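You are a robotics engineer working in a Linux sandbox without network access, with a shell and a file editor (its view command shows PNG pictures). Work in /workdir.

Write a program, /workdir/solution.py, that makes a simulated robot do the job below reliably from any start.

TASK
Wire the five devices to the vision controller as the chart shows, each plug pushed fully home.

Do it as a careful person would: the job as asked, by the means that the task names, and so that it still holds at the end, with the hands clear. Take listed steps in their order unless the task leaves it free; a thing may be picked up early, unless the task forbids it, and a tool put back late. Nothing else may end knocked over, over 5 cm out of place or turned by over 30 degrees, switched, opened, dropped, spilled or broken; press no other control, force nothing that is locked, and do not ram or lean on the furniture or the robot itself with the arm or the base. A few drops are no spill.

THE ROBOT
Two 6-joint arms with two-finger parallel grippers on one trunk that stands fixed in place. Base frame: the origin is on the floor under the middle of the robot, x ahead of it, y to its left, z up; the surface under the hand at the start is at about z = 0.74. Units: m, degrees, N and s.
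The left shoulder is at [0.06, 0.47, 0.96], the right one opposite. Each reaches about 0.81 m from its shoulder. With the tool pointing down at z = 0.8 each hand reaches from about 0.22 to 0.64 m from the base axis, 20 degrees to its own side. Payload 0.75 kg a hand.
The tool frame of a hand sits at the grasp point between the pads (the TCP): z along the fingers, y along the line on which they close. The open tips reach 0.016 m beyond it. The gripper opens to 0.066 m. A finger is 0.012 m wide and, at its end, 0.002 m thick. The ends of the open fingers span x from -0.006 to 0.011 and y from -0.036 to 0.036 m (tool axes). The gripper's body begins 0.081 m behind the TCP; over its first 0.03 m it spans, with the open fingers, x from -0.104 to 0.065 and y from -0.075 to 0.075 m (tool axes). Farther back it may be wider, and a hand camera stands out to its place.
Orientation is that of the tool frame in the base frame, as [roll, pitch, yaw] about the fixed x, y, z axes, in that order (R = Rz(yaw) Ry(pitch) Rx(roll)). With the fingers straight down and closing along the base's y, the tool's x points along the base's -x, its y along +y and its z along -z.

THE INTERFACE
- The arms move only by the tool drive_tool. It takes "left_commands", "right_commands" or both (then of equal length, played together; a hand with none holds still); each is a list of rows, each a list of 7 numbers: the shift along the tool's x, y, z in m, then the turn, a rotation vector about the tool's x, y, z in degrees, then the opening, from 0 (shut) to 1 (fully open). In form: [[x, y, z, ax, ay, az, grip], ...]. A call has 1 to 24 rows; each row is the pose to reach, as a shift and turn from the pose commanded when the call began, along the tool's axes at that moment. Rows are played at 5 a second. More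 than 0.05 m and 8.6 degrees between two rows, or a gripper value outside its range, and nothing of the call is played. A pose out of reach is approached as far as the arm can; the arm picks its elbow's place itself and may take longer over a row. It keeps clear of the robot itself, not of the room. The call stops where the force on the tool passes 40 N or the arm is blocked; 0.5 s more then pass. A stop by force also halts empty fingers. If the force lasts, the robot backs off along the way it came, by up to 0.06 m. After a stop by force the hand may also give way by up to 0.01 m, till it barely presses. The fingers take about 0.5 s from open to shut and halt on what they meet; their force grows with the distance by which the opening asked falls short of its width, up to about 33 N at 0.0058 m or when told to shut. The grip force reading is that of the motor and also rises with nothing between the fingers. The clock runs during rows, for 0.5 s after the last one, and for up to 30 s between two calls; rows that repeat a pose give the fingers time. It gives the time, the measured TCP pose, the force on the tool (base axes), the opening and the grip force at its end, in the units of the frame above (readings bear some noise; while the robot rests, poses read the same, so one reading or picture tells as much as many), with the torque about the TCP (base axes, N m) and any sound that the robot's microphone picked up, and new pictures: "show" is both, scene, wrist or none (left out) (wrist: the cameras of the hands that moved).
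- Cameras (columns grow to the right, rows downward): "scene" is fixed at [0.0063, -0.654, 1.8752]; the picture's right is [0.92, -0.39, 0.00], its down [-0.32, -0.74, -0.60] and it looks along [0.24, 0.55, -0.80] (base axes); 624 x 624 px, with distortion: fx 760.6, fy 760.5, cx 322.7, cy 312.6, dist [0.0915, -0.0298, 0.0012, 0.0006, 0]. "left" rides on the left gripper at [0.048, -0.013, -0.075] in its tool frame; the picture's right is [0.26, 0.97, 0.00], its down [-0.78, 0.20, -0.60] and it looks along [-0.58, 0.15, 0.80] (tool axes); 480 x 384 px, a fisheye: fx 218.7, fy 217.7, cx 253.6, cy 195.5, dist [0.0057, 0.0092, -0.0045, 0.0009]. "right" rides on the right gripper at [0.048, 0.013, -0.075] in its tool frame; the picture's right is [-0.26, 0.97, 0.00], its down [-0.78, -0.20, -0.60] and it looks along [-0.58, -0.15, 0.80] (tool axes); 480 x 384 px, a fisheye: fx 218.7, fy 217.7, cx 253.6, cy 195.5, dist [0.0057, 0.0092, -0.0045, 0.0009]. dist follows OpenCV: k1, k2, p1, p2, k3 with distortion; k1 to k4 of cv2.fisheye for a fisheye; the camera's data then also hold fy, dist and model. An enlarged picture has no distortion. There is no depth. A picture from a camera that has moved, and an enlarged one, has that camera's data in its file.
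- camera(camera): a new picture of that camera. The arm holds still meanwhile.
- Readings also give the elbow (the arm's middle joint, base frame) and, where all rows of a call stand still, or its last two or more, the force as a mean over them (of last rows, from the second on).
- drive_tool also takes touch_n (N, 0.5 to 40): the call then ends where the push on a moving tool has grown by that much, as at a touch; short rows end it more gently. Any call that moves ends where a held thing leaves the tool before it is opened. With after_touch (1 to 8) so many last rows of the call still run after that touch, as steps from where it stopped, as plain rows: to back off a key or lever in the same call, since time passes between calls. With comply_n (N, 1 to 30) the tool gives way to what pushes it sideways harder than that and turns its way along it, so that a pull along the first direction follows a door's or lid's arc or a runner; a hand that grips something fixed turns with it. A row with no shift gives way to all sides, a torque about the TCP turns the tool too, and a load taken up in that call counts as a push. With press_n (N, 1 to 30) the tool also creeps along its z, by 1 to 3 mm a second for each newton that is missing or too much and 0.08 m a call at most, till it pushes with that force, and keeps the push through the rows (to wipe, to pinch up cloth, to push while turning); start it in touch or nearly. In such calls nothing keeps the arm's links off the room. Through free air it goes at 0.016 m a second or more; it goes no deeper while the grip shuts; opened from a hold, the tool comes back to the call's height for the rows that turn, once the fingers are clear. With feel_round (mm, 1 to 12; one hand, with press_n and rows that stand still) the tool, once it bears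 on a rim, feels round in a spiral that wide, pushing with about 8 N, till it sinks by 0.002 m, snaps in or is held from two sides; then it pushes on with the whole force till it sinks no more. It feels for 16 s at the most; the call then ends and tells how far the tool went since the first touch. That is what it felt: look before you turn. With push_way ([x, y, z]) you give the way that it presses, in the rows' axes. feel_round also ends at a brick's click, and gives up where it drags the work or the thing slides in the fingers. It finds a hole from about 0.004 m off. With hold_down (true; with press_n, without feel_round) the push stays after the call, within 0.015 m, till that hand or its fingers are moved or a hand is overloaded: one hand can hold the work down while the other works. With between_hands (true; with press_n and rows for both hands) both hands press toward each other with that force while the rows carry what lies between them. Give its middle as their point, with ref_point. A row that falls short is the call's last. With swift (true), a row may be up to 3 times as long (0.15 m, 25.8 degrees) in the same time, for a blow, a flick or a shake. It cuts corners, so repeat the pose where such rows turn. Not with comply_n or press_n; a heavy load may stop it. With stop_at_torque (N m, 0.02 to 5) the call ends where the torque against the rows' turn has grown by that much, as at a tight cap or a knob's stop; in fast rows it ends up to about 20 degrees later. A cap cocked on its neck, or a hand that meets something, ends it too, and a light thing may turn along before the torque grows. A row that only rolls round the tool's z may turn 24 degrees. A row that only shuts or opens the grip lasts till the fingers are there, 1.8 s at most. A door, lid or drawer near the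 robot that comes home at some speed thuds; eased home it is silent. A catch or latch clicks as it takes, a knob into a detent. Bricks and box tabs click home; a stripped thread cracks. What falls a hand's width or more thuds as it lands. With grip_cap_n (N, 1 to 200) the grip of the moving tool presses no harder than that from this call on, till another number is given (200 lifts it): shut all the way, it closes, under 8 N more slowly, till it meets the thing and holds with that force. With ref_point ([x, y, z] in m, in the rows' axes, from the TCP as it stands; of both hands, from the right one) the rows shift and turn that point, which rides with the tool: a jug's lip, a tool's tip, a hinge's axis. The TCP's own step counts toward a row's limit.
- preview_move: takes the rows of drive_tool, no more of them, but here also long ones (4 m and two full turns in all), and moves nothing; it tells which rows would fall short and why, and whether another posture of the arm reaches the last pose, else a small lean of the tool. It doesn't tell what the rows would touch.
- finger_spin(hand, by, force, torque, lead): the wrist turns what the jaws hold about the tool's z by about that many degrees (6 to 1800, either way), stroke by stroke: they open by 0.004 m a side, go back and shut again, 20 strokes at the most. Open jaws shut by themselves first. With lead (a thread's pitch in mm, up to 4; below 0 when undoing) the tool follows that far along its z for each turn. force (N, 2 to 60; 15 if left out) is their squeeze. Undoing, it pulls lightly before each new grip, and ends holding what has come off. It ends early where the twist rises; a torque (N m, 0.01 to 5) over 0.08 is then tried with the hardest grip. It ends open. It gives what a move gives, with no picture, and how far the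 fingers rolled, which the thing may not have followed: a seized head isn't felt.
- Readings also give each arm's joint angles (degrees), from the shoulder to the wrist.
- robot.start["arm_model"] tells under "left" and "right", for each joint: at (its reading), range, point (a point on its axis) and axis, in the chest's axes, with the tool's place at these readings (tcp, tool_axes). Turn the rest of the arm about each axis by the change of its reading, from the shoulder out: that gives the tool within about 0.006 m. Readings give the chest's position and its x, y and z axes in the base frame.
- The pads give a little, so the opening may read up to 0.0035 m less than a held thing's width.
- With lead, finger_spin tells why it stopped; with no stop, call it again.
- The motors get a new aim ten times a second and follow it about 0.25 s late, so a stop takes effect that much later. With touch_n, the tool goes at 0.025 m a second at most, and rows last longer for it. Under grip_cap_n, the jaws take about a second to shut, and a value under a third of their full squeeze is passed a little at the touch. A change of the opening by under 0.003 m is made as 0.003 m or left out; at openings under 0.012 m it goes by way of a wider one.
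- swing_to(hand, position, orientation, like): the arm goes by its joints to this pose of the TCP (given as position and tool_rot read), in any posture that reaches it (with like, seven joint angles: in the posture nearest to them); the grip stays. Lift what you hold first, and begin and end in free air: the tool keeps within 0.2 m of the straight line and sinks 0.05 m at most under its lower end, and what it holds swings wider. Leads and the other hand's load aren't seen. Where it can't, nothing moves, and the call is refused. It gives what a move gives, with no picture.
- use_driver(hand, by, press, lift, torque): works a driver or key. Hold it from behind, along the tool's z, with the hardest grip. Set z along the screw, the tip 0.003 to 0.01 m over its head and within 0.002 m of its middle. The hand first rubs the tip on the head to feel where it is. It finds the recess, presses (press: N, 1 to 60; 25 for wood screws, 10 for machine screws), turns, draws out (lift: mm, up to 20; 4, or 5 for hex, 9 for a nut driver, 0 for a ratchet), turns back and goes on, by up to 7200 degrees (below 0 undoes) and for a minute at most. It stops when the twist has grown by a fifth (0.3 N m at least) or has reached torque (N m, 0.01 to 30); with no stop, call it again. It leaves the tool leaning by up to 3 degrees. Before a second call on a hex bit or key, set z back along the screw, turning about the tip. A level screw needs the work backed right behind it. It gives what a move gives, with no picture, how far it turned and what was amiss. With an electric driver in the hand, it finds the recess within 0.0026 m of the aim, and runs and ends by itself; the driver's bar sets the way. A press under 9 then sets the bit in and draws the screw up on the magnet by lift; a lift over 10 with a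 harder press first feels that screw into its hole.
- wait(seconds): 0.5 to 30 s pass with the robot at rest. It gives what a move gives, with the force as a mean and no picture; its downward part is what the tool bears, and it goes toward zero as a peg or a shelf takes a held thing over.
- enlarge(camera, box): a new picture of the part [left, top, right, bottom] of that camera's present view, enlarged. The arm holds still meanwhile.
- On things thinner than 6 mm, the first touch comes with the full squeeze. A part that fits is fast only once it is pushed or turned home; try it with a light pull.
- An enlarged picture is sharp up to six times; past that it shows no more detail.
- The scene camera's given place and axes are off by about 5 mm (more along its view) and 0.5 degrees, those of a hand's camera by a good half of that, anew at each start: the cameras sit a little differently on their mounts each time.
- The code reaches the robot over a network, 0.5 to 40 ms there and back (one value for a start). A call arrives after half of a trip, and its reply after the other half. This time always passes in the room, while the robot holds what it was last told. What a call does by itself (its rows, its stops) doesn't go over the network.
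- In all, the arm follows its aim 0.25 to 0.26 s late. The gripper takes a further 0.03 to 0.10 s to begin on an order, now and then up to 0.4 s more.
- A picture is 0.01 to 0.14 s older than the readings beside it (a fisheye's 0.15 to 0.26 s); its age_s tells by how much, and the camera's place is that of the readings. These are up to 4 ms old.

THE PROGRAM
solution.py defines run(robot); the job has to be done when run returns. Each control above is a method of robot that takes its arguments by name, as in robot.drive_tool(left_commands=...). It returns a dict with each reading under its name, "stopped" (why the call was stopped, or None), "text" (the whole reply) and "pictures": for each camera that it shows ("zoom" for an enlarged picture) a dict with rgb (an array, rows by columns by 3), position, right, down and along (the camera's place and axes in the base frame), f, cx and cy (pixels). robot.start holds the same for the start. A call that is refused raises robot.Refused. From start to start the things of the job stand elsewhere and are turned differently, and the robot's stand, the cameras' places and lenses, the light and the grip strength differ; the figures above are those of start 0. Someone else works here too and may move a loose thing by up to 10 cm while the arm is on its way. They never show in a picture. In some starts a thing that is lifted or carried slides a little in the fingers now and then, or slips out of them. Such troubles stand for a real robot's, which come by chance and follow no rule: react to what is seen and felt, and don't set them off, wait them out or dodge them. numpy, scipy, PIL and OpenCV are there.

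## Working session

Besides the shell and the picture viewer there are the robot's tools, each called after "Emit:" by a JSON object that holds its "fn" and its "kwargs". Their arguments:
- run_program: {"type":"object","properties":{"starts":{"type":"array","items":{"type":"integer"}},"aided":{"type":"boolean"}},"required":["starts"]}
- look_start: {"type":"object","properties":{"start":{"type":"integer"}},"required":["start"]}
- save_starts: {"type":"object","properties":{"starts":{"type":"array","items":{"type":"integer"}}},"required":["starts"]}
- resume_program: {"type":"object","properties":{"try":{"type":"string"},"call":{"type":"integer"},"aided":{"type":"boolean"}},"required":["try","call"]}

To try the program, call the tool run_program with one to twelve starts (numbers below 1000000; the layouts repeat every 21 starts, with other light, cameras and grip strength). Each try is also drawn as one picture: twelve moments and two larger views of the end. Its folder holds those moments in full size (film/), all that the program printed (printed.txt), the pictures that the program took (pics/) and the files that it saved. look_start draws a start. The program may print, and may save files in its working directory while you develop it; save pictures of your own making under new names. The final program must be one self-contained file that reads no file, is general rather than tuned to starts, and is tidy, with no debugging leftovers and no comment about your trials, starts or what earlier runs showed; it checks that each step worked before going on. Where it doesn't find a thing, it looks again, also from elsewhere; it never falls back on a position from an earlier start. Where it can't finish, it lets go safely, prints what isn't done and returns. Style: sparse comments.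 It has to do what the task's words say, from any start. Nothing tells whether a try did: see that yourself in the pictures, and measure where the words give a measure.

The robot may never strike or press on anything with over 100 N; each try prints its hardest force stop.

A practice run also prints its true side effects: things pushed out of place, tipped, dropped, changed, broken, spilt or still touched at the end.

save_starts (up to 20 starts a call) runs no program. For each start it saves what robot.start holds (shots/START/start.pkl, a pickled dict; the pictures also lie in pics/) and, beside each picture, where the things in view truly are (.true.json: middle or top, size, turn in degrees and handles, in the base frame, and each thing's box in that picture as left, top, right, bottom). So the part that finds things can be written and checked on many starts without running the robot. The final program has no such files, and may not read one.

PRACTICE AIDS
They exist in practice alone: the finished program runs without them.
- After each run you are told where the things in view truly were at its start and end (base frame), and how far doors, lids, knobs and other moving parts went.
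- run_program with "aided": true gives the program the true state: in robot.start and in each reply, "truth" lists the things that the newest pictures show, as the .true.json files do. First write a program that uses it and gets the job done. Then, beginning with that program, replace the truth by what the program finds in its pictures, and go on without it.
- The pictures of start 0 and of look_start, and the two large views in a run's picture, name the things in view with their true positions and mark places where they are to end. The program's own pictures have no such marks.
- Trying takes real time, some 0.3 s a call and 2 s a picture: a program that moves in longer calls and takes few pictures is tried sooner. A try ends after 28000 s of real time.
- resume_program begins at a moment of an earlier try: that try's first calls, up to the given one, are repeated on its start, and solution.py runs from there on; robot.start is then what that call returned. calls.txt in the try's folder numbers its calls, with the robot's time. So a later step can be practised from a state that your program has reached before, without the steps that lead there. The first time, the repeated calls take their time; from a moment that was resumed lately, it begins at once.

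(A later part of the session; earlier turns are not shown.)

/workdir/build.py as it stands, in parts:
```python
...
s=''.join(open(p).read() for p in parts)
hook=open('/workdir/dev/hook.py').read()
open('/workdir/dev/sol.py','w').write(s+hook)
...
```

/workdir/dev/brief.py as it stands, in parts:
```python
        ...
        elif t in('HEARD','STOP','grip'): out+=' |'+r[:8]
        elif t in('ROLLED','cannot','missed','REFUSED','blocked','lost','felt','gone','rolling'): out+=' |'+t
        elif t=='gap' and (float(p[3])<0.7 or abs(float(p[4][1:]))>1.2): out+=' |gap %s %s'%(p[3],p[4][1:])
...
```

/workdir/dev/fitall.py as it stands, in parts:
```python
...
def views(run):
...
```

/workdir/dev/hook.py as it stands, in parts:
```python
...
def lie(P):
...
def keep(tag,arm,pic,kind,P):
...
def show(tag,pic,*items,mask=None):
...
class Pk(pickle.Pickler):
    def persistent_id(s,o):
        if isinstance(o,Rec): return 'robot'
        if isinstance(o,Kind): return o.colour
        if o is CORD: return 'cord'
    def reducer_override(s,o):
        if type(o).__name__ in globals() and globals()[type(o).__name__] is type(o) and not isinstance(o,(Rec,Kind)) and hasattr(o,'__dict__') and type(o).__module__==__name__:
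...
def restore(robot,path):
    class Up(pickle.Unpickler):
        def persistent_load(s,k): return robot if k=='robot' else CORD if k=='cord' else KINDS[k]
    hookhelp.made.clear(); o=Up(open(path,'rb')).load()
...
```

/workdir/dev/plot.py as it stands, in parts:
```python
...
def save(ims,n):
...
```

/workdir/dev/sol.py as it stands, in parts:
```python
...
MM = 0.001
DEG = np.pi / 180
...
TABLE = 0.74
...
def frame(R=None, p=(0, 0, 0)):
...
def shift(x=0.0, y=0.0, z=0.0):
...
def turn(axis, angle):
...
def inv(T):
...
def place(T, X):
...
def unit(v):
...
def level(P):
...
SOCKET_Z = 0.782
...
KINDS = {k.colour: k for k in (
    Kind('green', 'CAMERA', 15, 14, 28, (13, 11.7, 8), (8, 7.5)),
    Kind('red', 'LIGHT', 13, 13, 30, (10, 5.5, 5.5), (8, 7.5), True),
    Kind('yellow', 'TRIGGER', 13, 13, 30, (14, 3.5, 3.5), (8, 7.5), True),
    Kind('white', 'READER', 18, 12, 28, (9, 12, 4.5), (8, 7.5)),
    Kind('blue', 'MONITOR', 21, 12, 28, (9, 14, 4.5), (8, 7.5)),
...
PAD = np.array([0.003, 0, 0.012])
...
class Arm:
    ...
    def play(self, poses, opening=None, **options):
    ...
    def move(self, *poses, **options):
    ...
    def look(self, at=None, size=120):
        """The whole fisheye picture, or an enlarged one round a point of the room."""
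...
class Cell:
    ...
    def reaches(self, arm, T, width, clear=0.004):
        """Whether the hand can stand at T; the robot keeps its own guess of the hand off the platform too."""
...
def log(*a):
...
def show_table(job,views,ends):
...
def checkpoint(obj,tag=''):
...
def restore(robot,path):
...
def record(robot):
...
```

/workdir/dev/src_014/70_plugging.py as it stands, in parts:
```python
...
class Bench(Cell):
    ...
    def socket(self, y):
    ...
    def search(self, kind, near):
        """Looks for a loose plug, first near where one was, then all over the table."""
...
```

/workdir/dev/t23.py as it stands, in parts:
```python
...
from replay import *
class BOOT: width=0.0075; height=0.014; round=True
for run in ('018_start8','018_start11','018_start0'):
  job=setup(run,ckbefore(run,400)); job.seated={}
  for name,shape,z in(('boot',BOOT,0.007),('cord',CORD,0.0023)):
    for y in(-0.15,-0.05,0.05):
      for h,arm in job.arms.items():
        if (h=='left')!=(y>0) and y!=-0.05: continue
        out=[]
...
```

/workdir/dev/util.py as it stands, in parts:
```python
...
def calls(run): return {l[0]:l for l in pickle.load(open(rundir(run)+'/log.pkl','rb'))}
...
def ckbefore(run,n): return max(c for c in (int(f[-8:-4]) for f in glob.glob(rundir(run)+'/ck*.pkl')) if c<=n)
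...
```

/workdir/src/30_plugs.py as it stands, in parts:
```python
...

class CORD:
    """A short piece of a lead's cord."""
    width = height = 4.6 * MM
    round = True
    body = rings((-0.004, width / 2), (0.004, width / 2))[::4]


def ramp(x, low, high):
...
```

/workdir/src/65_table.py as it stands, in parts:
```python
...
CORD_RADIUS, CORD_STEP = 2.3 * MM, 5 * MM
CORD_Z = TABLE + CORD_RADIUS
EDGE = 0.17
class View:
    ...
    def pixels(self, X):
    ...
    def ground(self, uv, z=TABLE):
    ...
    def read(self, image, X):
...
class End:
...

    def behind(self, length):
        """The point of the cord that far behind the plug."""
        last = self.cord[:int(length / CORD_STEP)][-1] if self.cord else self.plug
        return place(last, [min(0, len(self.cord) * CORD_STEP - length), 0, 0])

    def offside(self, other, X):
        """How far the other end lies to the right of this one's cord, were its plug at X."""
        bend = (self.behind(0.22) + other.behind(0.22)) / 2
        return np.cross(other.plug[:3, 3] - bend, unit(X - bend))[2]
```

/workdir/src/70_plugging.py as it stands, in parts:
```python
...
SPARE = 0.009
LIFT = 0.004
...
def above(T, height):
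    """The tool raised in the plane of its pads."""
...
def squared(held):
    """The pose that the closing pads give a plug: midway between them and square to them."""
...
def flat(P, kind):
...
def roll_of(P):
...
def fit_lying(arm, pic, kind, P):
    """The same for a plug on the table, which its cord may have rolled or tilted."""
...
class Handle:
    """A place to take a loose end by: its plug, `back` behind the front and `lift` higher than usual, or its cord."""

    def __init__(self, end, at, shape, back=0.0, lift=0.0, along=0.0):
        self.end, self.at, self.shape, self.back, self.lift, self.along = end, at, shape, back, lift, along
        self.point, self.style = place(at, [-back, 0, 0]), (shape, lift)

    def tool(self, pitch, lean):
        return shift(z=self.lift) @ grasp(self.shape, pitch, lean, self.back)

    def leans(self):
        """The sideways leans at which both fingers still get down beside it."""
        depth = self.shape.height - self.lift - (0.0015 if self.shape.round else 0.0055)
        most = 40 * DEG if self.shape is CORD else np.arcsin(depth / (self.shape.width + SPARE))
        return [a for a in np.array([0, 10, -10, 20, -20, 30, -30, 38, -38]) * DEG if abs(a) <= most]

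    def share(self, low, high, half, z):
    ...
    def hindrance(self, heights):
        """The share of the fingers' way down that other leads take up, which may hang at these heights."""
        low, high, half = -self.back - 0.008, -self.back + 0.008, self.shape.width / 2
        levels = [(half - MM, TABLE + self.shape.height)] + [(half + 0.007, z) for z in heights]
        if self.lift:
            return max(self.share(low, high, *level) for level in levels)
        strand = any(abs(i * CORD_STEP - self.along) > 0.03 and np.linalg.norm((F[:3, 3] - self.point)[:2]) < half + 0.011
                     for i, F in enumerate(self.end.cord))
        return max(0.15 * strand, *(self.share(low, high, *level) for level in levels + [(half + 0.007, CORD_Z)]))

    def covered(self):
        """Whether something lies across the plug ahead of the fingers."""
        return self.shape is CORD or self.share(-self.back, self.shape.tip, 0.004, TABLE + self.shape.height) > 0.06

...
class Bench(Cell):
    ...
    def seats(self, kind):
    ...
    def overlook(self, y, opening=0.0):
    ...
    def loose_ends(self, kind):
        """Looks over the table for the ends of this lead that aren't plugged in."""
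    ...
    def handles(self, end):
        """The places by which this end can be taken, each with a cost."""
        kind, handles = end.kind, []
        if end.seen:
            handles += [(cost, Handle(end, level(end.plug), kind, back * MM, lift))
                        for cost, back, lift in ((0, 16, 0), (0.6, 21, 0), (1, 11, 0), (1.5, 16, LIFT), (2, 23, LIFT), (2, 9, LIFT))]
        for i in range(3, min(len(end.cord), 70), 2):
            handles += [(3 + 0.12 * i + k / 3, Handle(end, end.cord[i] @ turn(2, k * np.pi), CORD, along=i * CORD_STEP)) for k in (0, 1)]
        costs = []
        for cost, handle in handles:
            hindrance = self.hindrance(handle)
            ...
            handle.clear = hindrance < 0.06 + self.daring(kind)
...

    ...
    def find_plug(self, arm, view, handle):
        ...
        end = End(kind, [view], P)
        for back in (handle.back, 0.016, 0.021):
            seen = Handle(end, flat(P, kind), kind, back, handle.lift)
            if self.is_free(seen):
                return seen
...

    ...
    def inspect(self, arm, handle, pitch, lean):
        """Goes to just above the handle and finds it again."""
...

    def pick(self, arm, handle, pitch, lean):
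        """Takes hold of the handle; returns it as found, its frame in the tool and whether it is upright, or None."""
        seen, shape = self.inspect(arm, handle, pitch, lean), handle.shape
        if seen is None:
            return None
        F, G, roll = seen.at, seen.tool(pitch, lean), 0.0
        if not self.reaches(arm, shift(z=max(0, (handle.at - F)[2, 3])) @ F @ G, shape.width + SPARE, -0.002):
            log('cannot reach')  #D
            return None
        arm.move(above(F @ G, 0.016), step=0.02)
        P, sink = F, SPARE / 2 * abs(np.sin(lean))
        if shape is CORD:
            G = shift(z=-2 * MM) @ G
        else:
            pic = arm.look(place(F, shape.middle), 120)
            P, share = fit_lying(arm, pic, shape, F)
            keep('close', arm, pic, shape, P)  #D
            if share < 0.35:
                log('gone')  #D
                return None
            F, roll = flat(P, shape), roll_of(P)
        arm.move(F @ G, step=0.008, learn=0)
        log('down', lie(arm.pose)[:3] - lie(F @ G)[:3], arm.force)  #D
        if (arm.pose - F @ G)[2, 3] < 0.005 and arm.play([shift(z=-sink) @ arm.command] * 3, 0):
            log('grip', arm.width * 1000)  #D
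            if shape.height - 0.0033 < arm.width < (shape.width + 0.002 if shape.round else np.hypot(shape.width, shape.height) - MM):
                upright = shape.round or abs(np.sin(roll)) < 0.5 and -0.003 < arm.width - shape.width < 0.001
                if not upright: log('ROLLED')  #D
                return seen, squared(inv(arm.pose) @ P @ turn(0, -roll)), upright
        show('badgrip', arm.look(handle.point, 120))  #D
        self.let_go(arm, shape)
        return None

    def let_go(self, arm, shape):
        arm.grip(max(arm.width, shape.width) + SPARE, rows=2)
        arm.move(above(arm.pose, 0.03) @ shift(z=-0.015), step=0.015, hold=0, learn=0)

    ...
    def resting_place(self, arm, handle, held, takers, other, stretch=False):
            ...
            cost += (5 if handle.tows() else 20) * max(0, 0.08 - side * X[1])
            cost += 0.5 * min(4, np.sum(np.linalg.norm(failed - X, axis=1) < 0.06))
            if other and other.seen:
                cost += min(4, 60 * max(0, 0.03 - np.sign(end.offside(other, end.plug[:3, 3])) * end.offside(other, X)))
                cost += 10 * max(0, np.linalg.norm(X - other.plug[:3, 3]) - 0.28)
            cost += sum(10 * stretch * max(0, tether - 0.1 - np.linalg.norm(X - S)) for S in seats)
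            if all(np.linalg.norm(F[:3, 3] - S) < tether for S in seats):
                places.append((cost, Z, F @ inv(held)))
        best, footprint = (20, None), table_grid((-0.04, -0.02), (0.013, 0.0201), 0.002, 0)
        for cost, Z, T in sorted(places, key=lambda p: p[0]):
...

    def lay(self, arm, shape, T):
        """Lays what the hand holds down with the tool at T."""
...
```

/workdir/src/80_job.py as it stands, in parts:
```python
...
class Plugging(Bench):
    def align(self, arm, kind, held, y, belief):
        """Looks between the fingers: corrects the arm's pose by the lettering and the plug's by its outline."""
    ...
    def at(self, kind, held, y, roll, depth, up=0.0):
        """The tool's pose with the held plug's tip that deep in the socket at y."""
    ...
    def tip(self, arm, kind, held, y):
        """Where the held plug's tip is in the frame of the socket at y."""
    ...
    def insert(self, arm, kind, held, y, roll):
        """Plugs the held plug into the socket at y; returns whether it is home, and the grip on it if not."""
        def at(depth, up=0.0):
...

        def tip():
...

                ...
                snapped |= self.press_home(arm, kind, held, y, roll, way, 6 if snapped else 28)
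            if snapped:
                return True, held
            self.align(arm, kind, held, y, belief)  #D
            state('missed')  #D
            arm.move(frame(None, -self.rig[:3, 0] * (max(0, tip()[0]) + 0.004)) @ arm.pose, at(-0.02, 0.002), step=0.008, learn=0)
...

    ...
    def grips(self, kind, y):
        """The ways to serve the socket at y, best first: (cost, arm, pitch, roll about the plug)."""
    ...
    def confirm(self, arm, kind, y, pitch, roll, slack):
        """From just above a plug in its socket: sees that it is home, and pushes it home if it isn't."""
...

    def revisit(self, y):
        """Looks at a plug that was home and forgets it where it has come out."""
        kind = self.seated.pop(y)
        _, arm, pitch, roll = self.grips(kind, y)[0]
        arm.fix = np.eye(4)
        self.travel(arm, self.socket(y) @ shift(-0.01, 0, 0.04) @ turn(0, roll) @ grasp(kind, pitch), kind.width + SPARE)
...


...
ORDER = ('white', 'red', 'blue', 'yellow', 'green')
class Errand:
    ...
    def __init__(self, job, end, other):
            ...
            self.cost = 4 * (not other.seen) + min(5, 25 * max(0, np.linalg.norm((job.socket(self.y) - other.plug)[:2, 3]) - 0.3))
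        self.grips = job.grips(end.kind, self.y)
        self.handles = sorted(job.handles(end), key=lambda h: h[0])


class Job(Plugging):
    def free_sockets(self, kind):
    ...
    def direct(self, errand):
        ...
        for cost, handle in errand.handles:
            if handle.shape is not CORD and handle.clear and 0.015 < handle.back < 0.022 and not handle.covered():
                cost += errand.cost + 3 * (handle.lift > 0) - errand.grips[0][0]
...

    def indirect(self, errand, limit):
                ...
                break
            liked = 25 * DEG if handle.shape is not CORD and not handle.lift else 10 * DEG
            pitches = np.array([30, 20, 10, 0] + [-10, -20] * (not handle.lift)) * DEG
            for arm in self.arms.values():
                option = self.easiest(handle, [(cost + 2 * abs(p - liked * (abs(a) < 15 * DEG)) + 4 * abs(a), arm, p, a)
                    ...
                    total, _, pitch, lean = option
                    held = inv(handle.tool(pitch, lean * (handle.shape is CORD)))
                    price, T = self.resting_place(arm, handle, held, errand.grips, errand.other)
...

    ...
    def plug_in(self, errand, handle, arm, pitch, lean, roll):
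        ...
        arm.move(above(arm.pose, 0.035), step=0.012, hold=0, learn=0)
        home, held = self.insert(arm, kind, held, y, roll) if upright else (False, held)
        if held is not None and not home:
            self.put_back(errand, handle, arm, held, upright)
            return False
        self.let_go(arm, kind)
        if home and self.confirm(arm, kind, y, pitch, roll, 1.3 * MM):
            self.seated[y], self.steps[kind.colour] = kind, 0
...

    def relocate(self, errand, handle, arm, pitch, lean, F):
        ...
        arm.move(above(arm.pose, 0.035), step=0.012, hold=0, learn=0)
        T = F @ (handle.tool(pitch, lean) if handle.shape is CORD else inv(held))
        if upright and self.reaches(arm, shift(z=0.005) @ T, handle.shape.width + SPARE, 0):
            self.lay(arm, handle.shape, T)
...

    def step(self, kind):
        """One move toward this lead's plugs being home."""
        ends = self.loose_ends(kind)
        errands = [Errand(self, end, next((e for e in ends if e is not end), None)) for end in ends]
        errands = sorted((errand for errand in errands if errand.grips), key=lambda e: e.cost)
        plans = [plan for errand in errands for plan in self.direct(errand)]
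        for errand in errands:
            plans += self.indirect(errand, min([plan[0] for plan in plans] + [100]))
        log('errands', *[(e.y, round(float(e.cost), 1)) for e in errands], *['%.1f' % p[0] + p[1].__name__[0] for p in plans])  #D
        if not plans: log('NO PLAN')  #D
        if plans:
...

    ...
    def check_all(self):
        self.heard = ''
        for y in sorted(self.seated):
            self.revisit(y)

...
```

```bash
cd /workdir && cat > dev/t24.py <<'E'
import glob,re,sys
rows=[]
for d in sorted(glob.glob('/workdir/runs/'+sys.argv[1]+'_*')):
    cur=None
    for l in open(d+'/log.txt'):
        p=l.split()
        if len(p)<2: continue
        if p[1] in('MOVE','PLUG'):
            m=re.search(r'(tow|cord) ([\d.]+) \[(\S+) (\S+)\]',l); cur=m and [d[-9:],p[0],float(m[2]),m[3],abs(float(m[4]))]
        elif cur and p[1]=='cord': cur.append(' '.join(p[2:6]))
        elif cur and p[1]=='down': cur.append(' '.join(p[2:]))
        elif cur and p[1]=='grip': rows.append(cur+[p[2]]); cur=None
for r in sorted(rows,key=lambda r:-r[4]):
    if r[4]>=20 or float(r[-1])<2: print(*r)
print(len(rows))
E
python3 dev/t24.py '01[678]'
```

```text
16_start0 203 0.015 10.0 33.0 0.729 [0.0 -10.0 0.0 [-0.2 0.5 3.1] [-4.6 -7.6 9.1] 0
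16_start0 215 0.035 10.0 33.0 0.801 [0.0 0.0 0.0 [0.8 1.7 4.5] [-3.7 -4.6 8.6] 0
17_start1 553 0.025 10.0 33.0 0.719 [0.0 0.0 12.0 [-0.8 2.0 -1.2] [-3.2 6.0 1.6] 3
17_start1 595 0.015 10.0 33.0 0.699 [0.0 0.5 11.0 [0.3 1.7 0.2] [-1.6 3.9 3.2] 2.7
17_start1 688 0.015 10.0 33.0 0.738 [0.0 0.5 9.0 [-0.6 2.0 -1.7] [-3.0 6.8 2.5] 0
17_start3 346 0.025 0.0 33.0 0.638 [0.0 3.0 3.0 [0.5 -0.9 -0.8] [-3.3 -4.1 3.8] 3.2
17_start6 84 0.015 10.0 33.0 0.913 [0.0 -2.5 5.0 [0.5 -0.6 0.4] [-3.1 -6.0 3.2] 3.1
17_start8 495 0.025 10.0 33.0 0.854 [0.0 1.5 -1.0 [-0.5 0.2 2.2] [-5.8 5.7 6.1] 2.9
17_start0 399 0.105 20.0 30.0 0.917 [0.0 1.5 -2.0 [1.4 0.1 3.4] [-4.3 -11.5 13.5] 2.6
17_start0 417 0.085 10.0 30.0 0.907 [0.0 3.0 -2.0 [-0.5 -0.4 2.5] [-5.6 11.7 8.8] 0
17_start8 777 0.015 30.0 30.0 0.863 [0.0 1.5 4.0 [0.6 -0.2 -0.0] [-2.2 2.4 3.4] 3.5
8_start11 579 0.055 20.0 30.0 0.871 [0.0 2.5 -3.0 [3.3 1.4 2.9] [3.5 0.6 11.2] 0
18_start3 497 0.055 10.0 30.0 0.849 [0.0 5.0 0.0 [1.1 -0.5 -0.3] [1.5 1.3 2.2] 0
18_start7 937 0.025 10.0 30.0 0.756 [0.0 1.5 5.0 [-1.3 1.2 -3.9] [1.3 -1.1 2.7] 3.2
18_start9 275 0.015 -10.0 30.0 0.91 [0.0 1.0 2.0 [0.9 1.1 0.6] [-1.1 -2.6 1.6] 0
16_start0 496 0.185 10.0 20.0 0.936 [0.0 1.0 0.0 [-0.8 -1.0 1.4] [-5.2 -8.5 11.7] 2.9
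16_start0 523 0.265 20.0 20.0 0.925 [0.0 2.0 0.0 [-0.7 -0.5 2.0] [-4.0 -9.1 15.5] 3.2
18_start1 453 0.015 0.0 20.0 0.912 [0.0 0.5 2.0 [-1.2 -0.8 0.2] [-0.8 -0.3 2.6] 3.4
18_start6 484 0.095 20.0 20.0 0.915 [0.0 1.0 -3.0 [1.5 1.0 2.2] [2.0 0.4 8.1] 0
16_start0 484 0.075 0.0 10.0 0.908 [0.0 -5.0 0.0 [0.6 -1.0 1.9] [-2.5 8.9 1.2] 0
16_start0 565 0.075 10.0 10.0 0.885 [0.0 -4.0 0.0 [0.7 -0.6 3.0] [-2.9 5.7 6.2] 0
16_start0 247 0.105 10.0 0.0 0.856 [0.0 12.0 0.0 [0.8 0.2 -0.6] [-2.0 2.2 11.4] 0
16_start0 338 0.055 10.0 0.0 0.976 [0.0 2.0 0.0 [-0.4 0.7 -0.5] [-2.4 3.6 10.5] 1.9
16_start0 645 0.025 0.0 0.0 0.774 [-0.0 -13.0 0.0 [0.4 -1.3 -0.1] [0.4 -0.3 2.3] 0
16_start2 803 0.025 10.0 0.0 0.839 [0.0 12.0 0.0 [0.1 0.8 1.1] [1.9 -1.4 3.3] 0.7
16_start3 452 0.015 10.0 0.0 0.923 [0.0 5.0 0.0 [-0.2 0.5 -0.3] [0.7 -0.7 2.2] 1.4
16_start3 464 0.025 10.0 0.0 0.94 [0.0 5.0 0.0 [0.6 1.3 -0.6] [-6.0 7.0 2.7] 1.1
16_start3 476 0.035 10.0 0.0 0.94 [-0.0 5.0 0.0 [0.7 1.0 -0.6] [0.5 -1.2 2.6] 1.8
18_start9 122 0.035 10.0 0.0 0.897 [0.0 2.5 5.0 [-0.5 -0.5 -0.8] [-4.8 -2.1 2.6] 0
177
```

```bash
cd /workdir && python3 dev/vv.py 018 5 8:474-489 11:597-612 11:723-754 0:503-534 7:467-482 7:705-718 11:579-596 9:275-290 9:122-135; grep -A6 -E "^474 MOVE" runs/018_start8/log.txt
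```

```text
14
474 MOVE green left 0.375 [209.6 153.8 176.6] tow 0.025 [30.0 0.0] to [405.0 330.0 -142.0]
481 cord 0.579 [0.0 -3.0 21.0 0.0 0.0 0.0]
481 hindrance 0 0.256
481 blocked
481 hindrance 0 0.256
481 CHECKPOINT green
490 ends green (False, '[184.7 157.7 169.4]', 69)
```

View /workdir/view/a.png

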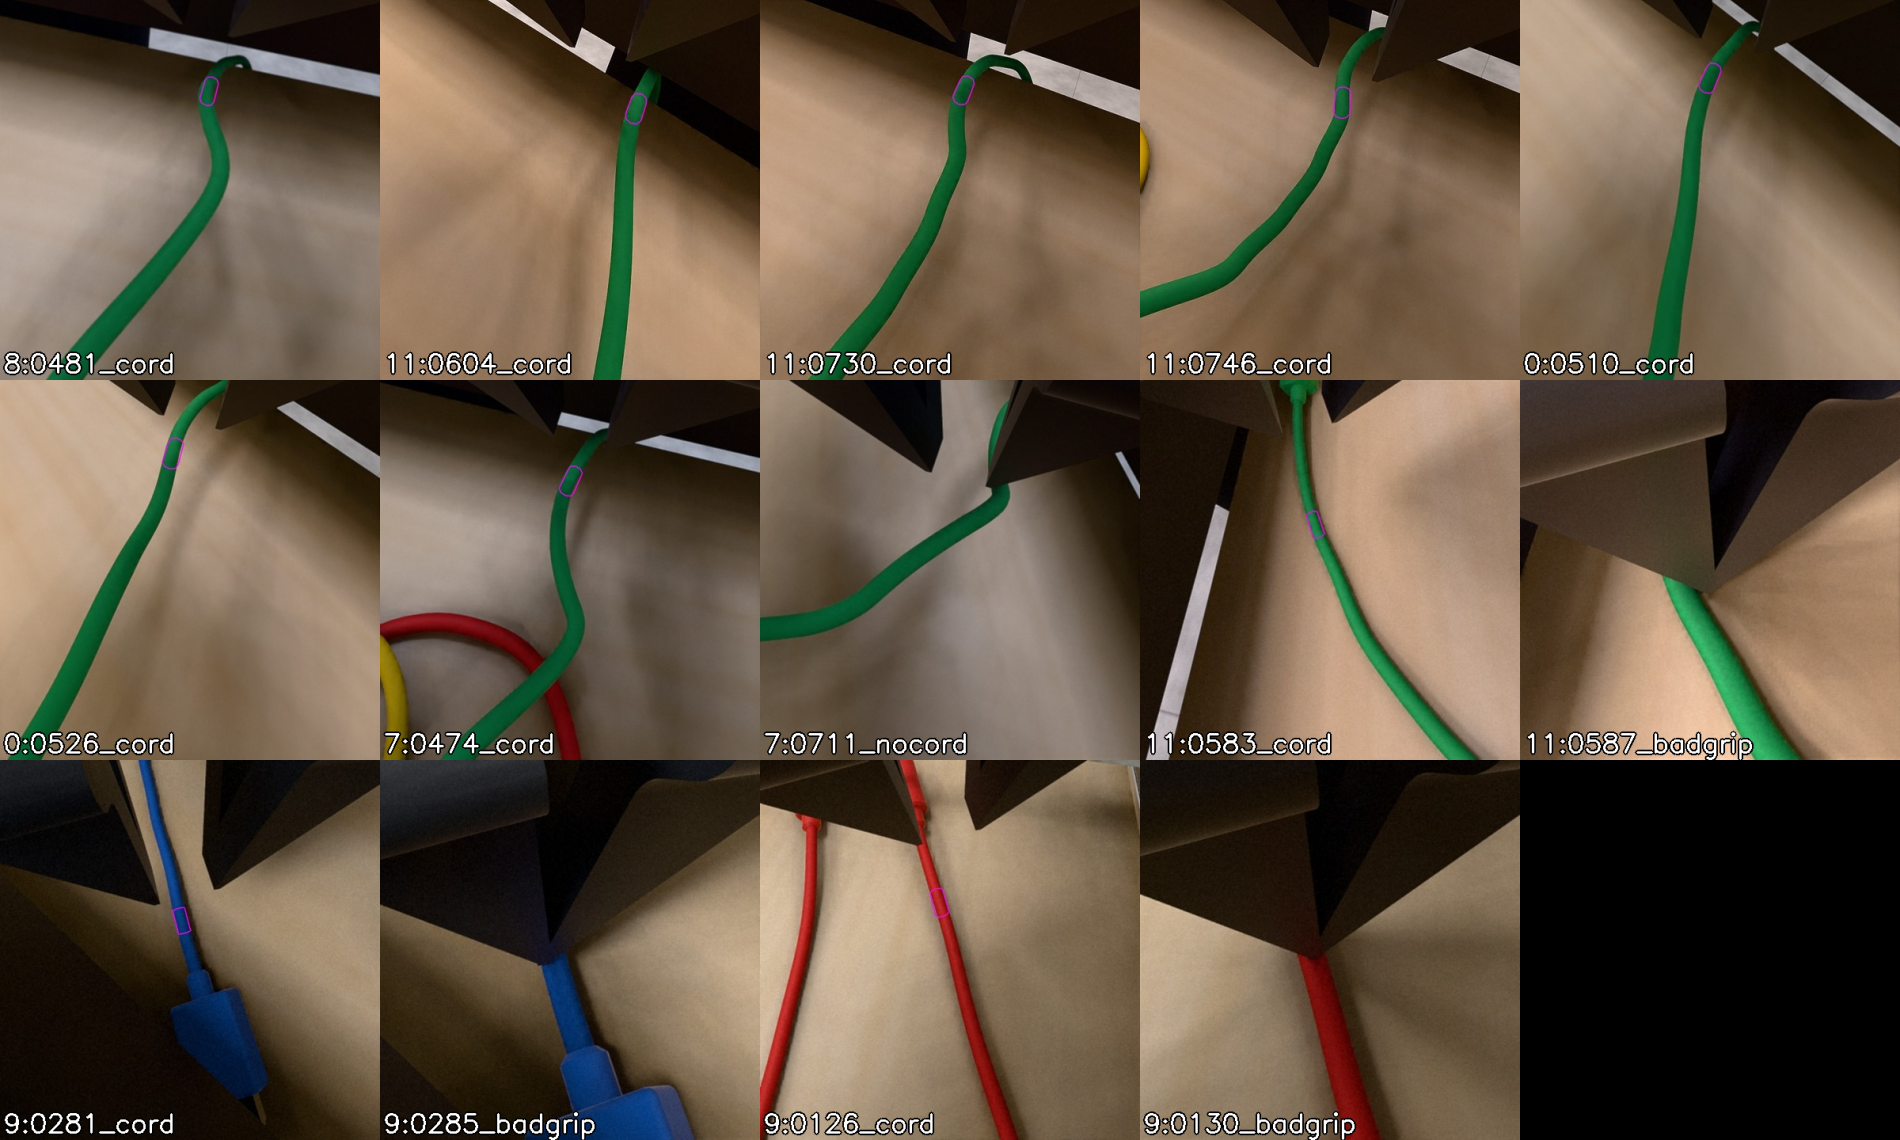

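```bash
cd /workdir && cp -r src dev/src_018 && python3 - <<'E'
import re
def sub(path,a,b,n=1):
    s=open(path).read(); assert s.count(a)>=1,(path,a); assert n==0 or s.count(a)==n,(path,a,s.count(a)); open(path,'w').write(s.replace(a,b))
P='src/30_plugs.py'
sub(P,'''class CORD:
''','''class BOOT:
    """The sleeve behind a plug's body, which stands clear of the table."""
    width, height, round = 7.5 * MM, 12 * MM, True


class CORD:
''')
P='src/70_plugging.py'
sub(P,'''    """A place to take a loose end by: its plug, `back` behind the front and `lift` higher than usual, or its cord."""''',
'''    """A place to take a loose end by: its plug or boot, `back` behind the front and `lift` higher than usual, or its cord."""''')
sub(P,'''        self.point, self.style = place(at, [-back, 0, 0]), (shape, lift)
''','''        self.point, self.style, self.body = place(at, [-back, 0, 0]), (shape, lift), shape is end.kind
''')
sub(P,'''        most = 40 * DEG if self.shape is CORD else np.arcsin(depth / (self.shape.width + SPARE))
        return [a for a in np.array([0, 10, -10, 20, -20, 30, -30, 38, -38]) * DEG if abs(a) <= most]
''','''        most = np.arcsin(depth / (self.shape.width + SPARE)) if self.body else (45 if self.shape is BOOT else 25) * DEG
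        return [a for a in np.array([0, 10, -10, 20, -20, 30, -30, 40, -40]) * DEG if abs(a) <= most]
''')
sub(P,'''        levels = [(half - MM, TABLE + self.shape.height)] + [(half + 0.007, z) for z in heights]
''','''        floor = max(TABLE, self.at[2, 3] - 0.008)
        levels = [(half - MM, floor + self.shape.height)] + [(half + 0.007, z) for z in heights if z > floor]
''')
sub(P,'''levels + [(half + 0.007, CORD_Z)]))''','''levels + [(half + 0.007, floor + CORD_RADIUS)]))''')
sub(P,'''self.share(-self.back, self.shape.tip, 0.004,''','''self.share(-self.back, self.end.kind.tip, 0.004,''')
sub(P,'''(2, 23, LIFT), (2, 9, LIFT))]
''','''(2, 23, LIFT), (2, 9, LIFT))]
            handles.append((2.5, Handle(end, level(end.plug), BOOT, kind.length + 0.01)))
''')
sub(P,'''        for back in (handle.back, 0.016, 0.021):
            seen = Handle(end, flat(P, kind), kind, back, handle.lift)
''','''        for back in [handle.back] + [0.016, 0.021] * handle.body:
            seen = Handle(end, flat(P, kind), handle.shape, back, handle.lift)
''')
s=open(P).read()
a=s.index('    def pick(self'); b=s.index('    def let_go(')
s=s[:a]+'''    def pick(self, arm, handle, pitch, lean):
        """Takes hold of the handle; returns it as found, its frame in the tool and whether it is upright, or None."""
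        seen, shape, kind = self.inspect(arm, handle, pitch, lean), handle.shape, handle.end.kind
        if seen is None:
            return None
        F, G = seen.at, seen.tool(pitch, lean)
        if not self.reaches(arm, shift(z=max(0, (handle.at - F)[2, 3])) @ F @ G, shape.width + SPARE, -0.002):
            log('cannot reach')  #D
            return None
        arm.move(above(F @ G, 0.016), step=0.02)
        if shape is CORD:
            P, G = F, shift(z=-2 * MM) @ above(G, -np.clip(F[2, 3] - CORD_Z, 0, 0.006))
        else:
            pic = arm.look(place(F, kind.middle), 120)
            P, share = fit_lying(arm, pic, kind, F)
            keep('close', arm, pic, kind, P)  #D
            if share < 0.35:
                log('gone')  #D
                return None
            F = flat(P, kind)
        arm.move(F @ G, step=0.008, learn=0)
        log('down', lie(arm.pose)[:3] - lie(F @ G)[:3], arm.force)  #D
        sink = SPARE / (2 if handle.body else 1) * abs(np.sin(lean))
        if (arm.pose - F @ G)[2, 3] < (0.005 if handle.body else 0.008) and arm.play([shift(z=-sink) @ arm.command] * 3, 0):
            log('grip', arm.width * 1000)  #D
            if not handle.body and 0.0013 < arm.width < shape.width + (0.009 if shape is BOOT else 0.002):
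                return seen, inv(arm.pose) @ P, True
            if handle.body and -0.0033 < arm.width - kind.height < (0.002 if kind.round else np.hypot(kind.width, kind.height) - MM - kind.height):
                upright = kind.round or abs(np.sin(roll_of(P))) < 0.5 and -0.003 < arm.width - kind.width < 0.001
                if not upright: log('ROLLED')  #D
                return seen, squared(inv(arm.pose) @ P @ turn(0, -roll_of(P))), upright
        show('badgrip', arm.look(handle.point, 120))  #D
        self.let_go(arm, shape)
        return None

'''+s[b:]
a=s.index('    def lay(self')
s=s[:a]+'''    def hoist(self, arm, kind):
        """Draws an end that hangs over the table's edge back onto it, by raising its cord in an arc round the socket."""
        T, grip = arm.pose, place(arm.pose, PAD)
        pivots = [place(S, [-0.04, 0, 0]) for S in self.seats(kind)] + [np.array([self.rig[0, 3] - 0.04, grip[1], SOCKET_Z])]
        out = (grip - pivots[0]) * [1, 1, 0]
        arc = [pivots[0] + (np.linalg.norm(out) - 0.015) * (np.cos(a) * unit(out) + [0, 0, np.sin(a)]) for a in np.array([15, 35, 55, 75, 90]) * DEG]
        poses = [frame(None, X - grip) @ T for X in arc]
        poses = [T for T in poses if self.reaches(arm, T, CORD.width)]
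        log('hoist', np.linalg.norm(out), len(poses))  #D
        if poses:
            arm.move(*poses, step=0.02, hold=3, learn=0)

'''+s[a:]
open(P,'w').write(s)

P='src/80_job.py'
sub(P,'''        """Plugs the held plug into the socket at y; returns whether it is home, and the grip on it if not."""''',
'''        """Plugs the held plug into the socket at y; returns whether to leave it there, and the grip on it."""''')
sub(P,'''            if snapped:
                return True, held
            self.align(arm, kind, held, y, belief)  #D
''','''            if not snapped:
                held, belief = self.align(arm, kind, held, y, belief)
            if snapped or held is None or tip()[0] > 0.005 and np.linalg.norm(tip()[1:]) < 0.003:
                if not snapped: log('entered')  #D
                return True, held
''')
sub(P,'''        kind = self.seated.pop(y)
        _, arm, pitch, roll = self.grips(kind, y)[0]
''','''        self.seated.pop(y, None)
        _, arm, pitch, roll = self.grips(kind, y)[0]
''')
sub(P,'''    def revisit(self, y):
        """Looks at a plug that was home and forgets it where it has come out."""''','''    def revisit(self, kind, y):
        """Goes to see whether a plug is home in the socket at y."""''')
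sub(P,'''        for y in sorted(self.seated):
            self.revisit(y)''','''        for y, kind in sorted(self.seated.items()):
            self.revisit(kind, y)''')
sub(P,'''        self.grips = job.grips(end.kind, self.y)
''','''            # Dragging this end along would push the other one over the table's edge, if that lies nearer to it.
            drag = (job.socket(self.y) - end.plug)[:3, 3] @ other.plug[:3, 0]
            if other.seen and end.seen and other.plug[0, 3] < end.plug[0, 3]:
                self.cost += 20 * ramp(other.plug[0, 3], 0.255, 0.23) * ramp(drag, 0.0, 0.08)
        self.grips = job.grips(end.kind, self.y)
''')
sub(P,'''            if handle.shape is not CORD and handle.clear and''','''            if handle.body and handle.clear and''')
sub(P,'''            liked = 25 * DEG if handle.shape is not CORD and not handle.lift else 10 * DEG
            pitches = np.array([30, 20, 10, 0] + [-10, -20] * (not handle.lift)) * DEG
''','''            liked = 25 * DEG if handle.body and not handle.lift else 10 * DEG
            pitches = np.array([30, 20, 10, 0, -10, -20][:3 if handle.shape is BOOT else 4 if handle.lift else 6]) * DEG
''')
sub(P,'''lean * (handle.shape is CORD)))''','''lean * (not handle.body)))''')
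sub(P,'''        home, held = self.insert(arm, kind, held, y, roll) if upright else (False, held)
        if held is not None and not home:
''','''        entered, held = self.insert(arm, kind, held, y, roll) if upright else (False, held)
        if held is not None and not entered:
''')
sub(P,'''        if home and self.confirm(''','''        if entered and self.confirm(''')
sub(P,'''        T = F @ (handle.tool(pitch, lean) if handle.shape is CORD else inv(held))
''','''        if not handle.end.seen and handle.end.plug[0, 3] < EDGE + 0.06:
            self.hoist(arm, handle.end.kind)
        T = F @ (inv(held) if handle.body else handle.tool(pitch, lean))
''')
sub(P,'''        ends = self.loose_ends(kind)
''','''        ends = self.loose_ends(kind)
        for y in self.free_sockets(kind):
            if any(end.shows_at(self.socket(y)) for end in ends):
                log('in socket', y)  #D
                self.revisit(kind, y)
                if y in self.seated:
                    return
''')
P='src/65_table.py'
sub(P,'''    def behind(self, length):''','''    def shows_at(self, S):
        """Whether the plug that seems to lie on the table may as well be in this socket."""
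        view, middle = self.views[0], self.kind.middle
        X = view.ground(view.pixels(place(S, middle)), self.plug[2, 3])
        return self.seen and np.linalg.norm(X - place(self.plug, middle)) < 0.025

    def behind(self, length):''')
sub('dev/hook.py',"if o is CORD: return 'cord'","if o is CORD: return 'cord'\n        if o is BOOT: return 'boot'")
sub('dev/hook.py',"CORD if k=='cord' else","CORD if k=='cord' else BOOT if k=='boot' else")
E
sed -i "s/'gone','rolling'/'gone','rolling','hoist','entered','in'/" dev/brief.py
python3 build.py dev/full.py && cd dev && python3 t22.py 018 0:356 8:394 11:534 7:389 1:408 3:451 5:358 6:437 13:351 8:450 11:597 0:409 7:443; ls *.py | tr '\n' ' '; cat full.py
```

```text
0:356 6s errands (0.066, 0.8) (0.375, 3.8) 6.2r || MOVE green left 0.066 [225 80 100] (0.016, 0) [0.0 20] to [315 240 80]
8:394 6s errands (0.375, 5.0) (0.066, 10) 14r || MOVE green right 0.375 [219 -75 110] (0.016, 0) [10 20] to [300 105 67]
11:534 8s errands (0.375, 5.0) (0.066, 10) 19r 17r 17r 17r 16r || MOVE green right 0.066 [225 -72 110] (0.016, 0.004) [10 10] to [300 105 69]
7:389 6s errands (0.375, 5.0) (0.066, 21) 16r || MOVE green right 0.375 [207 -105 90] (0.038, 0.0) [10 30] to [270 45 61]
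1:408 6s errands (0.375, 5.0) (0.066, 21) 16r || MOVE green right 0.375 [206 -92 100] (0.038, 0.0) [10 20] to [270 30 66]
3:451 6s errands (0.375, 5.0) (0.066, 19) 19r 19r || MOVE green right 0.375 [216 -144 103] cord 0.025 [10 20] to [240 -9.8 64]
5:358 6s errands (0.375, 5.0) (0.066, 20) 13r || MOVE green left 0.375 [223 -63 100] (0.016, 0) [-10 20] to [270 180 70]
6:437 5s errands (0.066, 4.5) (0.375, 5.0) 10r 9.5r || MOVE green right 0.066 [288 -73 80] (0.016, 0) [20 0.0] to [315 105 60]
13:351 4s errands (0.375, 5.0) (0.066, 21) 14r || MOVE green right 0.375 [222 -131 100] (0.016, 0) [0.0 20] to [270 30 88]
8:450 2s errands (0.375, 0.0) 10r 10r || MOVE green left 0.375 [211 12 -169] tow 0.025 [30 0.0] to [420 315 -127]
11:597 3s errands (0.375, 0.0) 12r || MOVE green left 0.375 [199 -26 -163] tow 0.025 [30 -10] to [405 330 -122]
0:409 3s errands (0.066, 0.0) 12r || MOVE green left 0.066 [209 381 -170] tow 0.025 [20 -10] to [420 555 -143]
7:443 3s errands (0.375, 0.0) 10r 10r || MOVE green left 0.375 [213 25 -165] tow 0.035 [20 0.0] to [420 315 -129]
armfit.py armfit2.py ba1.py ba2.py ba3.py base.py brief.py cam.py e1.py e2.py e3.py e4.py e5.py e6.py face.py firsts.py fitall.py font.py full.py hook.py hookhelp.py kin.py lagfit.py lagfit2.py m.py mont.py mont2.py pickmaps.py plot.py rec.py rect1.py replay.py rescale.py sol.py stiff.py stiff2.py sweep.py t1.py t10.py t11.py t12.py t13.py t14.py t15.py t16.py t17.py t18.py t19.py t2.py t20.py t21.py t22.py t23.py t24.py t3.py t4.py t5.py t6.py t7.py t8.py t9.py tpl0.py tv.py util.py v.py v4.py vec.py vec2.py vv.py 

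main=run
def run(robot):
    robot=record(robot); t=time.time()
    try: main(robot)
    finally:
        robot.save(); log('END real',time.time()-t,'cpu',time.process_time())
```

```bash
cd /workdir/dev && cat rec.py; tail -n 30 e6.py; ls ../runs | tail -30 | tr '\n' ' '
```

```text
import pickle,numpy as np
class Rec:
    def __init__(s,robot):
        s.r=robot; s.start=robot.start; s.Refused=robot.Refused; s.log=[]; s.n=0
    def __getattr__(s,name):
        f=getattr(s.r,name)
        def g(**kw):
            r=f(**kw); s.n+=1
            s.log.append((s.n,name,kw,{k:v for k,v in r.items() if k!='pictures'},list(r.get('pictures') or {})))
            return r
        return g
    def save(s): pickle.dump(s.log,open('log.pkl','wb'))


def run(robot):
    robot=record(robot); t=time.time()
    try:
        job=Job(robot)
        if job.set_up():
            checkpoint(job)
            out={}
            for arm in job.arms.values():
                s=SIDE[arm.hand]
                job.carry(arm, shift(0.35, 0.22*s, 1.13) @ tool_axes(-4*DEG, -15*DEG*s), 0.0, 0.9, 0.048)
            for arm in job.arms.values():
                s=SIDE[arm.hand]
                for k,(y,size) in enumerate(((0.16,220),(0.42,220))):
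                    pic=arm.look([0.35,y*s,TABLE],size); out[arm.hand,k]=(pic,arm.camera,arm.wood); show('over',pic)
                pic=arm.look(); out[arm.hand,2]=(pic,arm.camera,arm.wood); show('over',pic)
            job.out=out; checkpoint(job)
    finally:
        robot.save(); log('END real',time.time()-t,'cpu',time.process_time())
015_start0 015_start1 015_start2 015_start3 015_start4 015_start5 016_start0 016_start1 016_start2 016_start3 017_start0 017_start1 017_start3 017_start4 017_start5 017_start6 017_start7 017_start8 018_start0 018_start1 018_start10 018_start11 018_start12 018_start13 018_start3 018_start5 018_start6 018_start7 018_start8 018_start9 
```

```bash
cd /workdir && python3 - <<'E'
def sub(path,a,b,n=1):
    s=open(path).read(); assert s.count(a)>=1,(path,a); assert n==0 or s.count(a)==n,(path,a,s.count(a)); open(path,'w').write(s.replace(a,b))
P='src/80_job.py'
sub(P,'''            # Dragging this end along would push the other one over the table's edge, if that lies nearer to it.
            drag = (job.socket(self.y) - end.plug)[:3, 3] @ other.plug[:3, 0]
            if other.seen and end.seen and other.plug[0, 3] < end.plug[0, 3]:
                self.cost += 20 * ramp(other.plug[0, 3], 0.255, 0.23) * ramp(drag, 0.0, 0.08)
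''','''            self.cost += 14 * end.endangers(other, job.socket(self.y)[:3, 3])
''')
P='src/65_table.py'
sub(P,'''    def offside(self''','''    def endangers(self, other, X):
        """From 0 to 1, how likely taking this plug to X is to push the other one over the table's edge."""
        if not (self.seen and other.seen and other.plug[0, 3] < self.plug[0, 3]):
            return 0.0
        return ramp(other.plug[0, 3], 0.255, 0.23) * ramp((X[1] - self.plug[1, 3]) * np.sign(other.plug[1, 0]), 0.0, 0.08)

    def offside(self''')
P='src/70_plugging.py'
sub(P,'''                cost += 10 * max(0, np.linalg.norm(X - other.plug[:3, 3]) - 0.28)
''','''                cost += 10 * max(0, np.linalg.norm(X - other.plug[:3, 3]) - 0.28) + 10 * end.endangers(other, X)
''')
sub(P,'''            cost += 0.5 * min(4, np.sum(''','''            cost += 15 * np.clip(0.3 - X[0], 0, 0.04) + 0.5 * min(4, np.sum(''')
sub(P,'''best, footprint = (20, None)''','''best, footprint = (30, None)''')
E
cat > dev/res.py <<'E'


def run(robot):
    import glob
    t=time.time(); now=robot.start['time']; found=None
    for line in open('/workdir/dev/resume.txt'):
        d,n=line.split(); d='/workdir/runs/'+d
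        for l in open(d+'/calls.txt'):
            p=l.split()
            if p and p[0]==n and abs(float(p[1])-now)<0.16: found=d,int(n)
    robot=record(robot); job=restore(robot,'%s/ck%04d.pkl'%found)
    try:
        kind=next(KINDS[c] for c in ORDER if job.free_sockets(KINDS[c]))
        for _ in range(7):
            if job.free_sockets(kind):
                checkpoint(job,kind.colour); job.steps[kind.colour]+=1; job.step(kind)
        log('SEATED',len(job.seated)); show_table(job, job.overlook(0.17), [])
    finally:
        robot.save(); log('END real',time.time()-t,'cpu',time.process_time())
E
python3 build.py dev/res.py && cd dev && python3 t22.py 018 0:356 8:394 11:534 7:389 1:408 3:451 5:358 6:437 13:351; for a in 0:356 8:394 11:534 7:389 8:450 11:597 0:409 7:443 3:451 1:408; do s=${a%:*}; n=${a#*:}; echo 018_start$s $(python3 -c "from util import *;print(ckbefore('018_start$s',$n))"); done > resume.txt; cat resume.txt
```

```text
0:356 8s errands (0.375, 3.8) (0.066, 6.2) 19r 19r 12r || MOVE green left 0.066 [225 80 100] (0.016, 0) [0.0 20] to [270 75 66]
8:394 5s errands (0.375, 5.0) (0.066, 14) 14r || MOVE green right 0.375 [219 -75 110] (0.016, 0) [10 20] to [300 105 67]
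11:534 5s errands (0.375, 5.0) (0.066, 15) 19r 17r 17r || MOVE green right 0.375 [216 -178 105] tow 0.075 [0.0 20] to [270 -255 115]
7:389 4s errands (0.375, 5.0) (0.066, 15) 17r || MOVE green right 0.375 [207 -105 90] (0.038, 0.0) [10 30] to [270 45 61]
1:408 5s errands (0.375, 5.0) (0.066, 15) 17r || MOVE green right 0.375 [206 -92 100] (0.038, 0.0) [10 20] to [300 90 63]
3:451 5s errands (0.375, 5.0) (0.066, 15) 19r 19r || MOVE green right 0.375 [216 -144 103] cord 0.025 [10 20] to [333 89 50]
5:358 6s errands (0.375, 5.0) (0.066, 14) 14r || MOVE green left 0.375 [223 -63 100] (0.016, 0) [-10 20] to [270 180 70]
6:437 7s errands (0.066, 3.1) (0.375, 5.0) 11r 10r || MOVE green right 0.066 [288 -73 80] (0.016, 0) [20 0.0] to [315 105 60]
13:351 4s errands (0.375, 5.0) (0.066, 15) 14r || MOVE green right 0.375 [222 -131 100] (0.016, 0) [0.0 20] to [270 30 88]
018_start0 352
018_start8 390
018_start11 530
018_start7 385
018_start8 442
018_start11 589
018_start0 401
018_start7 435
018_start3 447
018_start1 404
```

Emit:
{"fn": "resume_program", "kwargs": {"try": "runs/018_start8", "call": 442}}

```text
start 8: the program ran to its end; ended at 887 s after 115 calls; force stops 0; side effects: none; picture: runs/019_start8/film.png
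truly, at the start (base frame, m): green lead middle [0.301, -0.248, 0.744]; green plug middle [0.212, -0.084, 0.747], turned 22.0 degrees; green plug middle [0.257, -0.081, 0.747], turned 22.0 degrees; red lead middle [0.338, -0.311, 0.744]; red plug middle [0.367, -0.147, 0.746], turned -12.0 degrees; red plug middle [0.395, -0.157, 0.746], turned -13.0 degrees; yellow lead middle [0.422, 0.109, 0.743]; yellow plug middle [0.308, -0.007, 0.746], turned 143.0 degrees; yellow plug middle [0.349, -0.023, 0.746], turned 143.0 degrees; white lead middle [0.397, 0.177, 0.745]; white plug middle [0.444, 0.046, 0.746], turned -153.0 degrees; white plug middle [0.474, 0.076, 0.746], turned -150.0 degrees; blue lead middle [0.279, 0.219, 0.743]; blue plug middle [0.283, 0.056, 0.746], turned -173.0 degrees; blue plug middle [0.322, 0.076, 0.746], turned -165.0 degrees
truly, at the end (base frame, m): green lead middle [0.233, 0.115, 0.708]; green plug middle [0.121, 0.126, 0.462], turned 32.0 degrees; green plug middle [0.501, 0.067, 0.782], turned -93.0 degrees; red lead middle [0.376, 0.088, 0.758]; red plug middle [0.5, 0.279, 0.782], turned -86.0 degrees; red plug middle [0.5, 0.021, 0.782], turned -87.0 degrees; yellow lead middle [0.456, 0.128, 0.758]; yellow plug middle [0.503, -0.022, 0.782], turned -91.0 degrees; yellow plug middle [0.503, 0.188, 0.782], turned -91.0 degrees; white lead middle [0.377, -0.103, 0.762]; white plug middle [0.5, -0.194, 0.782], turned -95.0 degrees; white plug middle [0.501, -0.065, 0.782], turned -92.0 degrees; blue lead middle [0.381, -0.161, 0.76]; blue plug middle [0.501, -0.33, 0.782], turned -92.0 degrees; blue plug middle [0.501, -0.11, 0.782], turned -91.0 degrees
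```

```bash
ls /workdir/runs | tail -3
```

```text
018_start8
018_start9
019_start8
```

```bash
cd /workdir && cut -c1-170 runs/019_start8/log.txt | head -70; ls runs/019_start8 runs/019_start8/film | tr '\n' ' '
```

```text
442 CHECKPOINT green
450 ends green (False, '[186.7 10.1 -175.7]', 65)
450 option left 0.375 7.94 3.66 0 0.015
450 option left 0.375 7.26 4.16 0 0.025
450 option right 0.375 7.76 5.76 0 0.025
450 option left 0.375 7.09 4.67 0 0.035
450 option right 0.375 7.9 5.91 0 0.035
450 option left 0.375 7.33 5.18 0 0.045
450 option right 0.375 8.19 6.2 0 0.045
450 errands (0.375, 0.0) 11.6r 11.4r
450 MOVE green left 0.375 [211.5 12.8 -169.0] tow 0.025 [30.0 0.0] to [420.0 315.0 -127.4]
457 cord 0.841 [-0.0 -3.0 11.0 0.0 0.0 0.0]
457 hindrance 0 0
457 hindrance 0 0
459 down [0.7 -1.0 0.2] [-2.0 2.8 3.1]
460 grip 2.9
461 hoist 0.277 2
464 lay [422.1 317.7 758.4 180.0 30.0 52.6] 2.9
466 CHECKPOINT green
475 ends green 0.54 (True, '[303.0 -56.5 -120.0]', 60)
475 errands (0.375, 0.0) 4.7p 2.0p
475 PLUG green left 0.375 [303.0 -56.5 -120.0] (0.021, 0) [20.0 0.0 0.0]
479 lying [0.22, 0.26] 0.333 [306.7 -55.8 747.2 79.7 19.6 -105.0]
479 gone
479 CHECKPOINT green
487 ends green 0.55 (True, '[303.0 -57.6 -120.0]', 60)
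487 errands (0.375, 0.0) 4.7p 7.8p
487 PLUG green left 0.375 [303.0 -57.6 -120.0] (0.016, 0.004) [20.0 0.0 0.0]
491 lying [0.21, 0.22] 0.32 [304.9 -58.0 746.9 -9.4 24.0 -107.2]
491 gone
491 CHECKPOINT green
499 ends green 0.55 (True, '[303.0 -56.5 -120.0]', 60)
499 errands (0.375, 0.0) 9.7p 7.1p
499 PLUG green left 0.375 [303.0 -56.5 -120.0] (0.021, 0) [20.0 0.0 0.0]
503 lying [0.22, 0.24] 0.353 [305.2 -57.5 747.6 -10.0 23.1 -106.9]
503 gone
503 CHECKPOINT green
511 ends green 0.55 (True, '[303.0 -57.4 -120.0]', 60)
511 option left 0.375 7.35 2.58 0.023 0
511 option right 0.375 9.58 4.36 0.023 0
511 option left 0.375 7.99 2.4 0 0.025
511 option left 0.375 8 2.3 0 0.035
511 option left 0.375 8.22 2.19 0 0.045
511 option left 0.375 8.61 2.29 0 0.035
511 option right 0.375 8.32 4.6 0 0.035
511 errands (0.375, 0.0) 9.7p 12.8p
511 PLUG green left 0.375 [303.0 -57.4 -120.0] (0.016, 0.004) [20.0 0.0 0.0]
515 lying [0.2, 0.19] 0.331 [304.9 -58.0 747.0 -10.4 22.8 -107.3]
515 gone
515 CHECKPOINT green
523 ends green 0.55 (True, '[303.0 -56.5 -120.0]', 60)
523 option left 0.375 8.18 2.39 0 0.025
523 option right 0.375 9.95 3.07 0 0.025
523 option left 0.375 8.3 2.3 0 0.035
523 option right 0.375 10.2 2.85 0 0.035
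523 option left 0.375 8.52 2.18 0 0.045
523 option right 0.375 10.5 2.93 0 0.045
523 errands (0.375, 0.0) 14.7p 12.3p 10.6r
523 MOVE green left 0.375 [332.4 -2.0 -113.8] cord 0.025 [10.0 0.0] to [346.7 125.2 -170.7]
529 cord 0.738 [0.0 7.0 34.0 0.0 0.0 5.0]
529 hindrance 0 0.186
529 blocked
529 hindrance 0 0.186
529 CHECKPOINT green
537 ends green 0.54 (True, '[304.0 -55.4 -120.0]', 60)
537 option left 0.375 8.89 2.53 0.023 0
537 option right 0.375 11.2 4.56 0.023 0
537 option left 0.375 8.82 2.13 0 0.045
537 option right 0.375 10.8 2.9 0 0.045
537 option left 0.375 9.05 2.04 0 0.055
runs/019_start8: calls.txt ck0442.pkl ck0466.pkl ck0479.pkl ck0491.pkl ck0503.pkl ck0515.pkl ck0529.pkl d0457_cord.jpg d0479_green.jpg d0491_green.jpg d0503_green.jpg d0515_green.jpg d0529_cord.jpg d0543_cord.jpg film film.png log.pkl log.txt pics printed.txt solution.py t0450.jpg t0475.jpg t0487.jpg t0499.jpg t0511.jpg t0523.jpg t0537.jpg t0557.jpg  runs/019_start8/film: 00_0s.png 01_40s.png 02_66s.png 03_112s.png 04_146s.png 05_211s.png 06_272s.png 07_381s.png 08_482s.png 09_671s.png 10_787s.png 11_887s.png 
```

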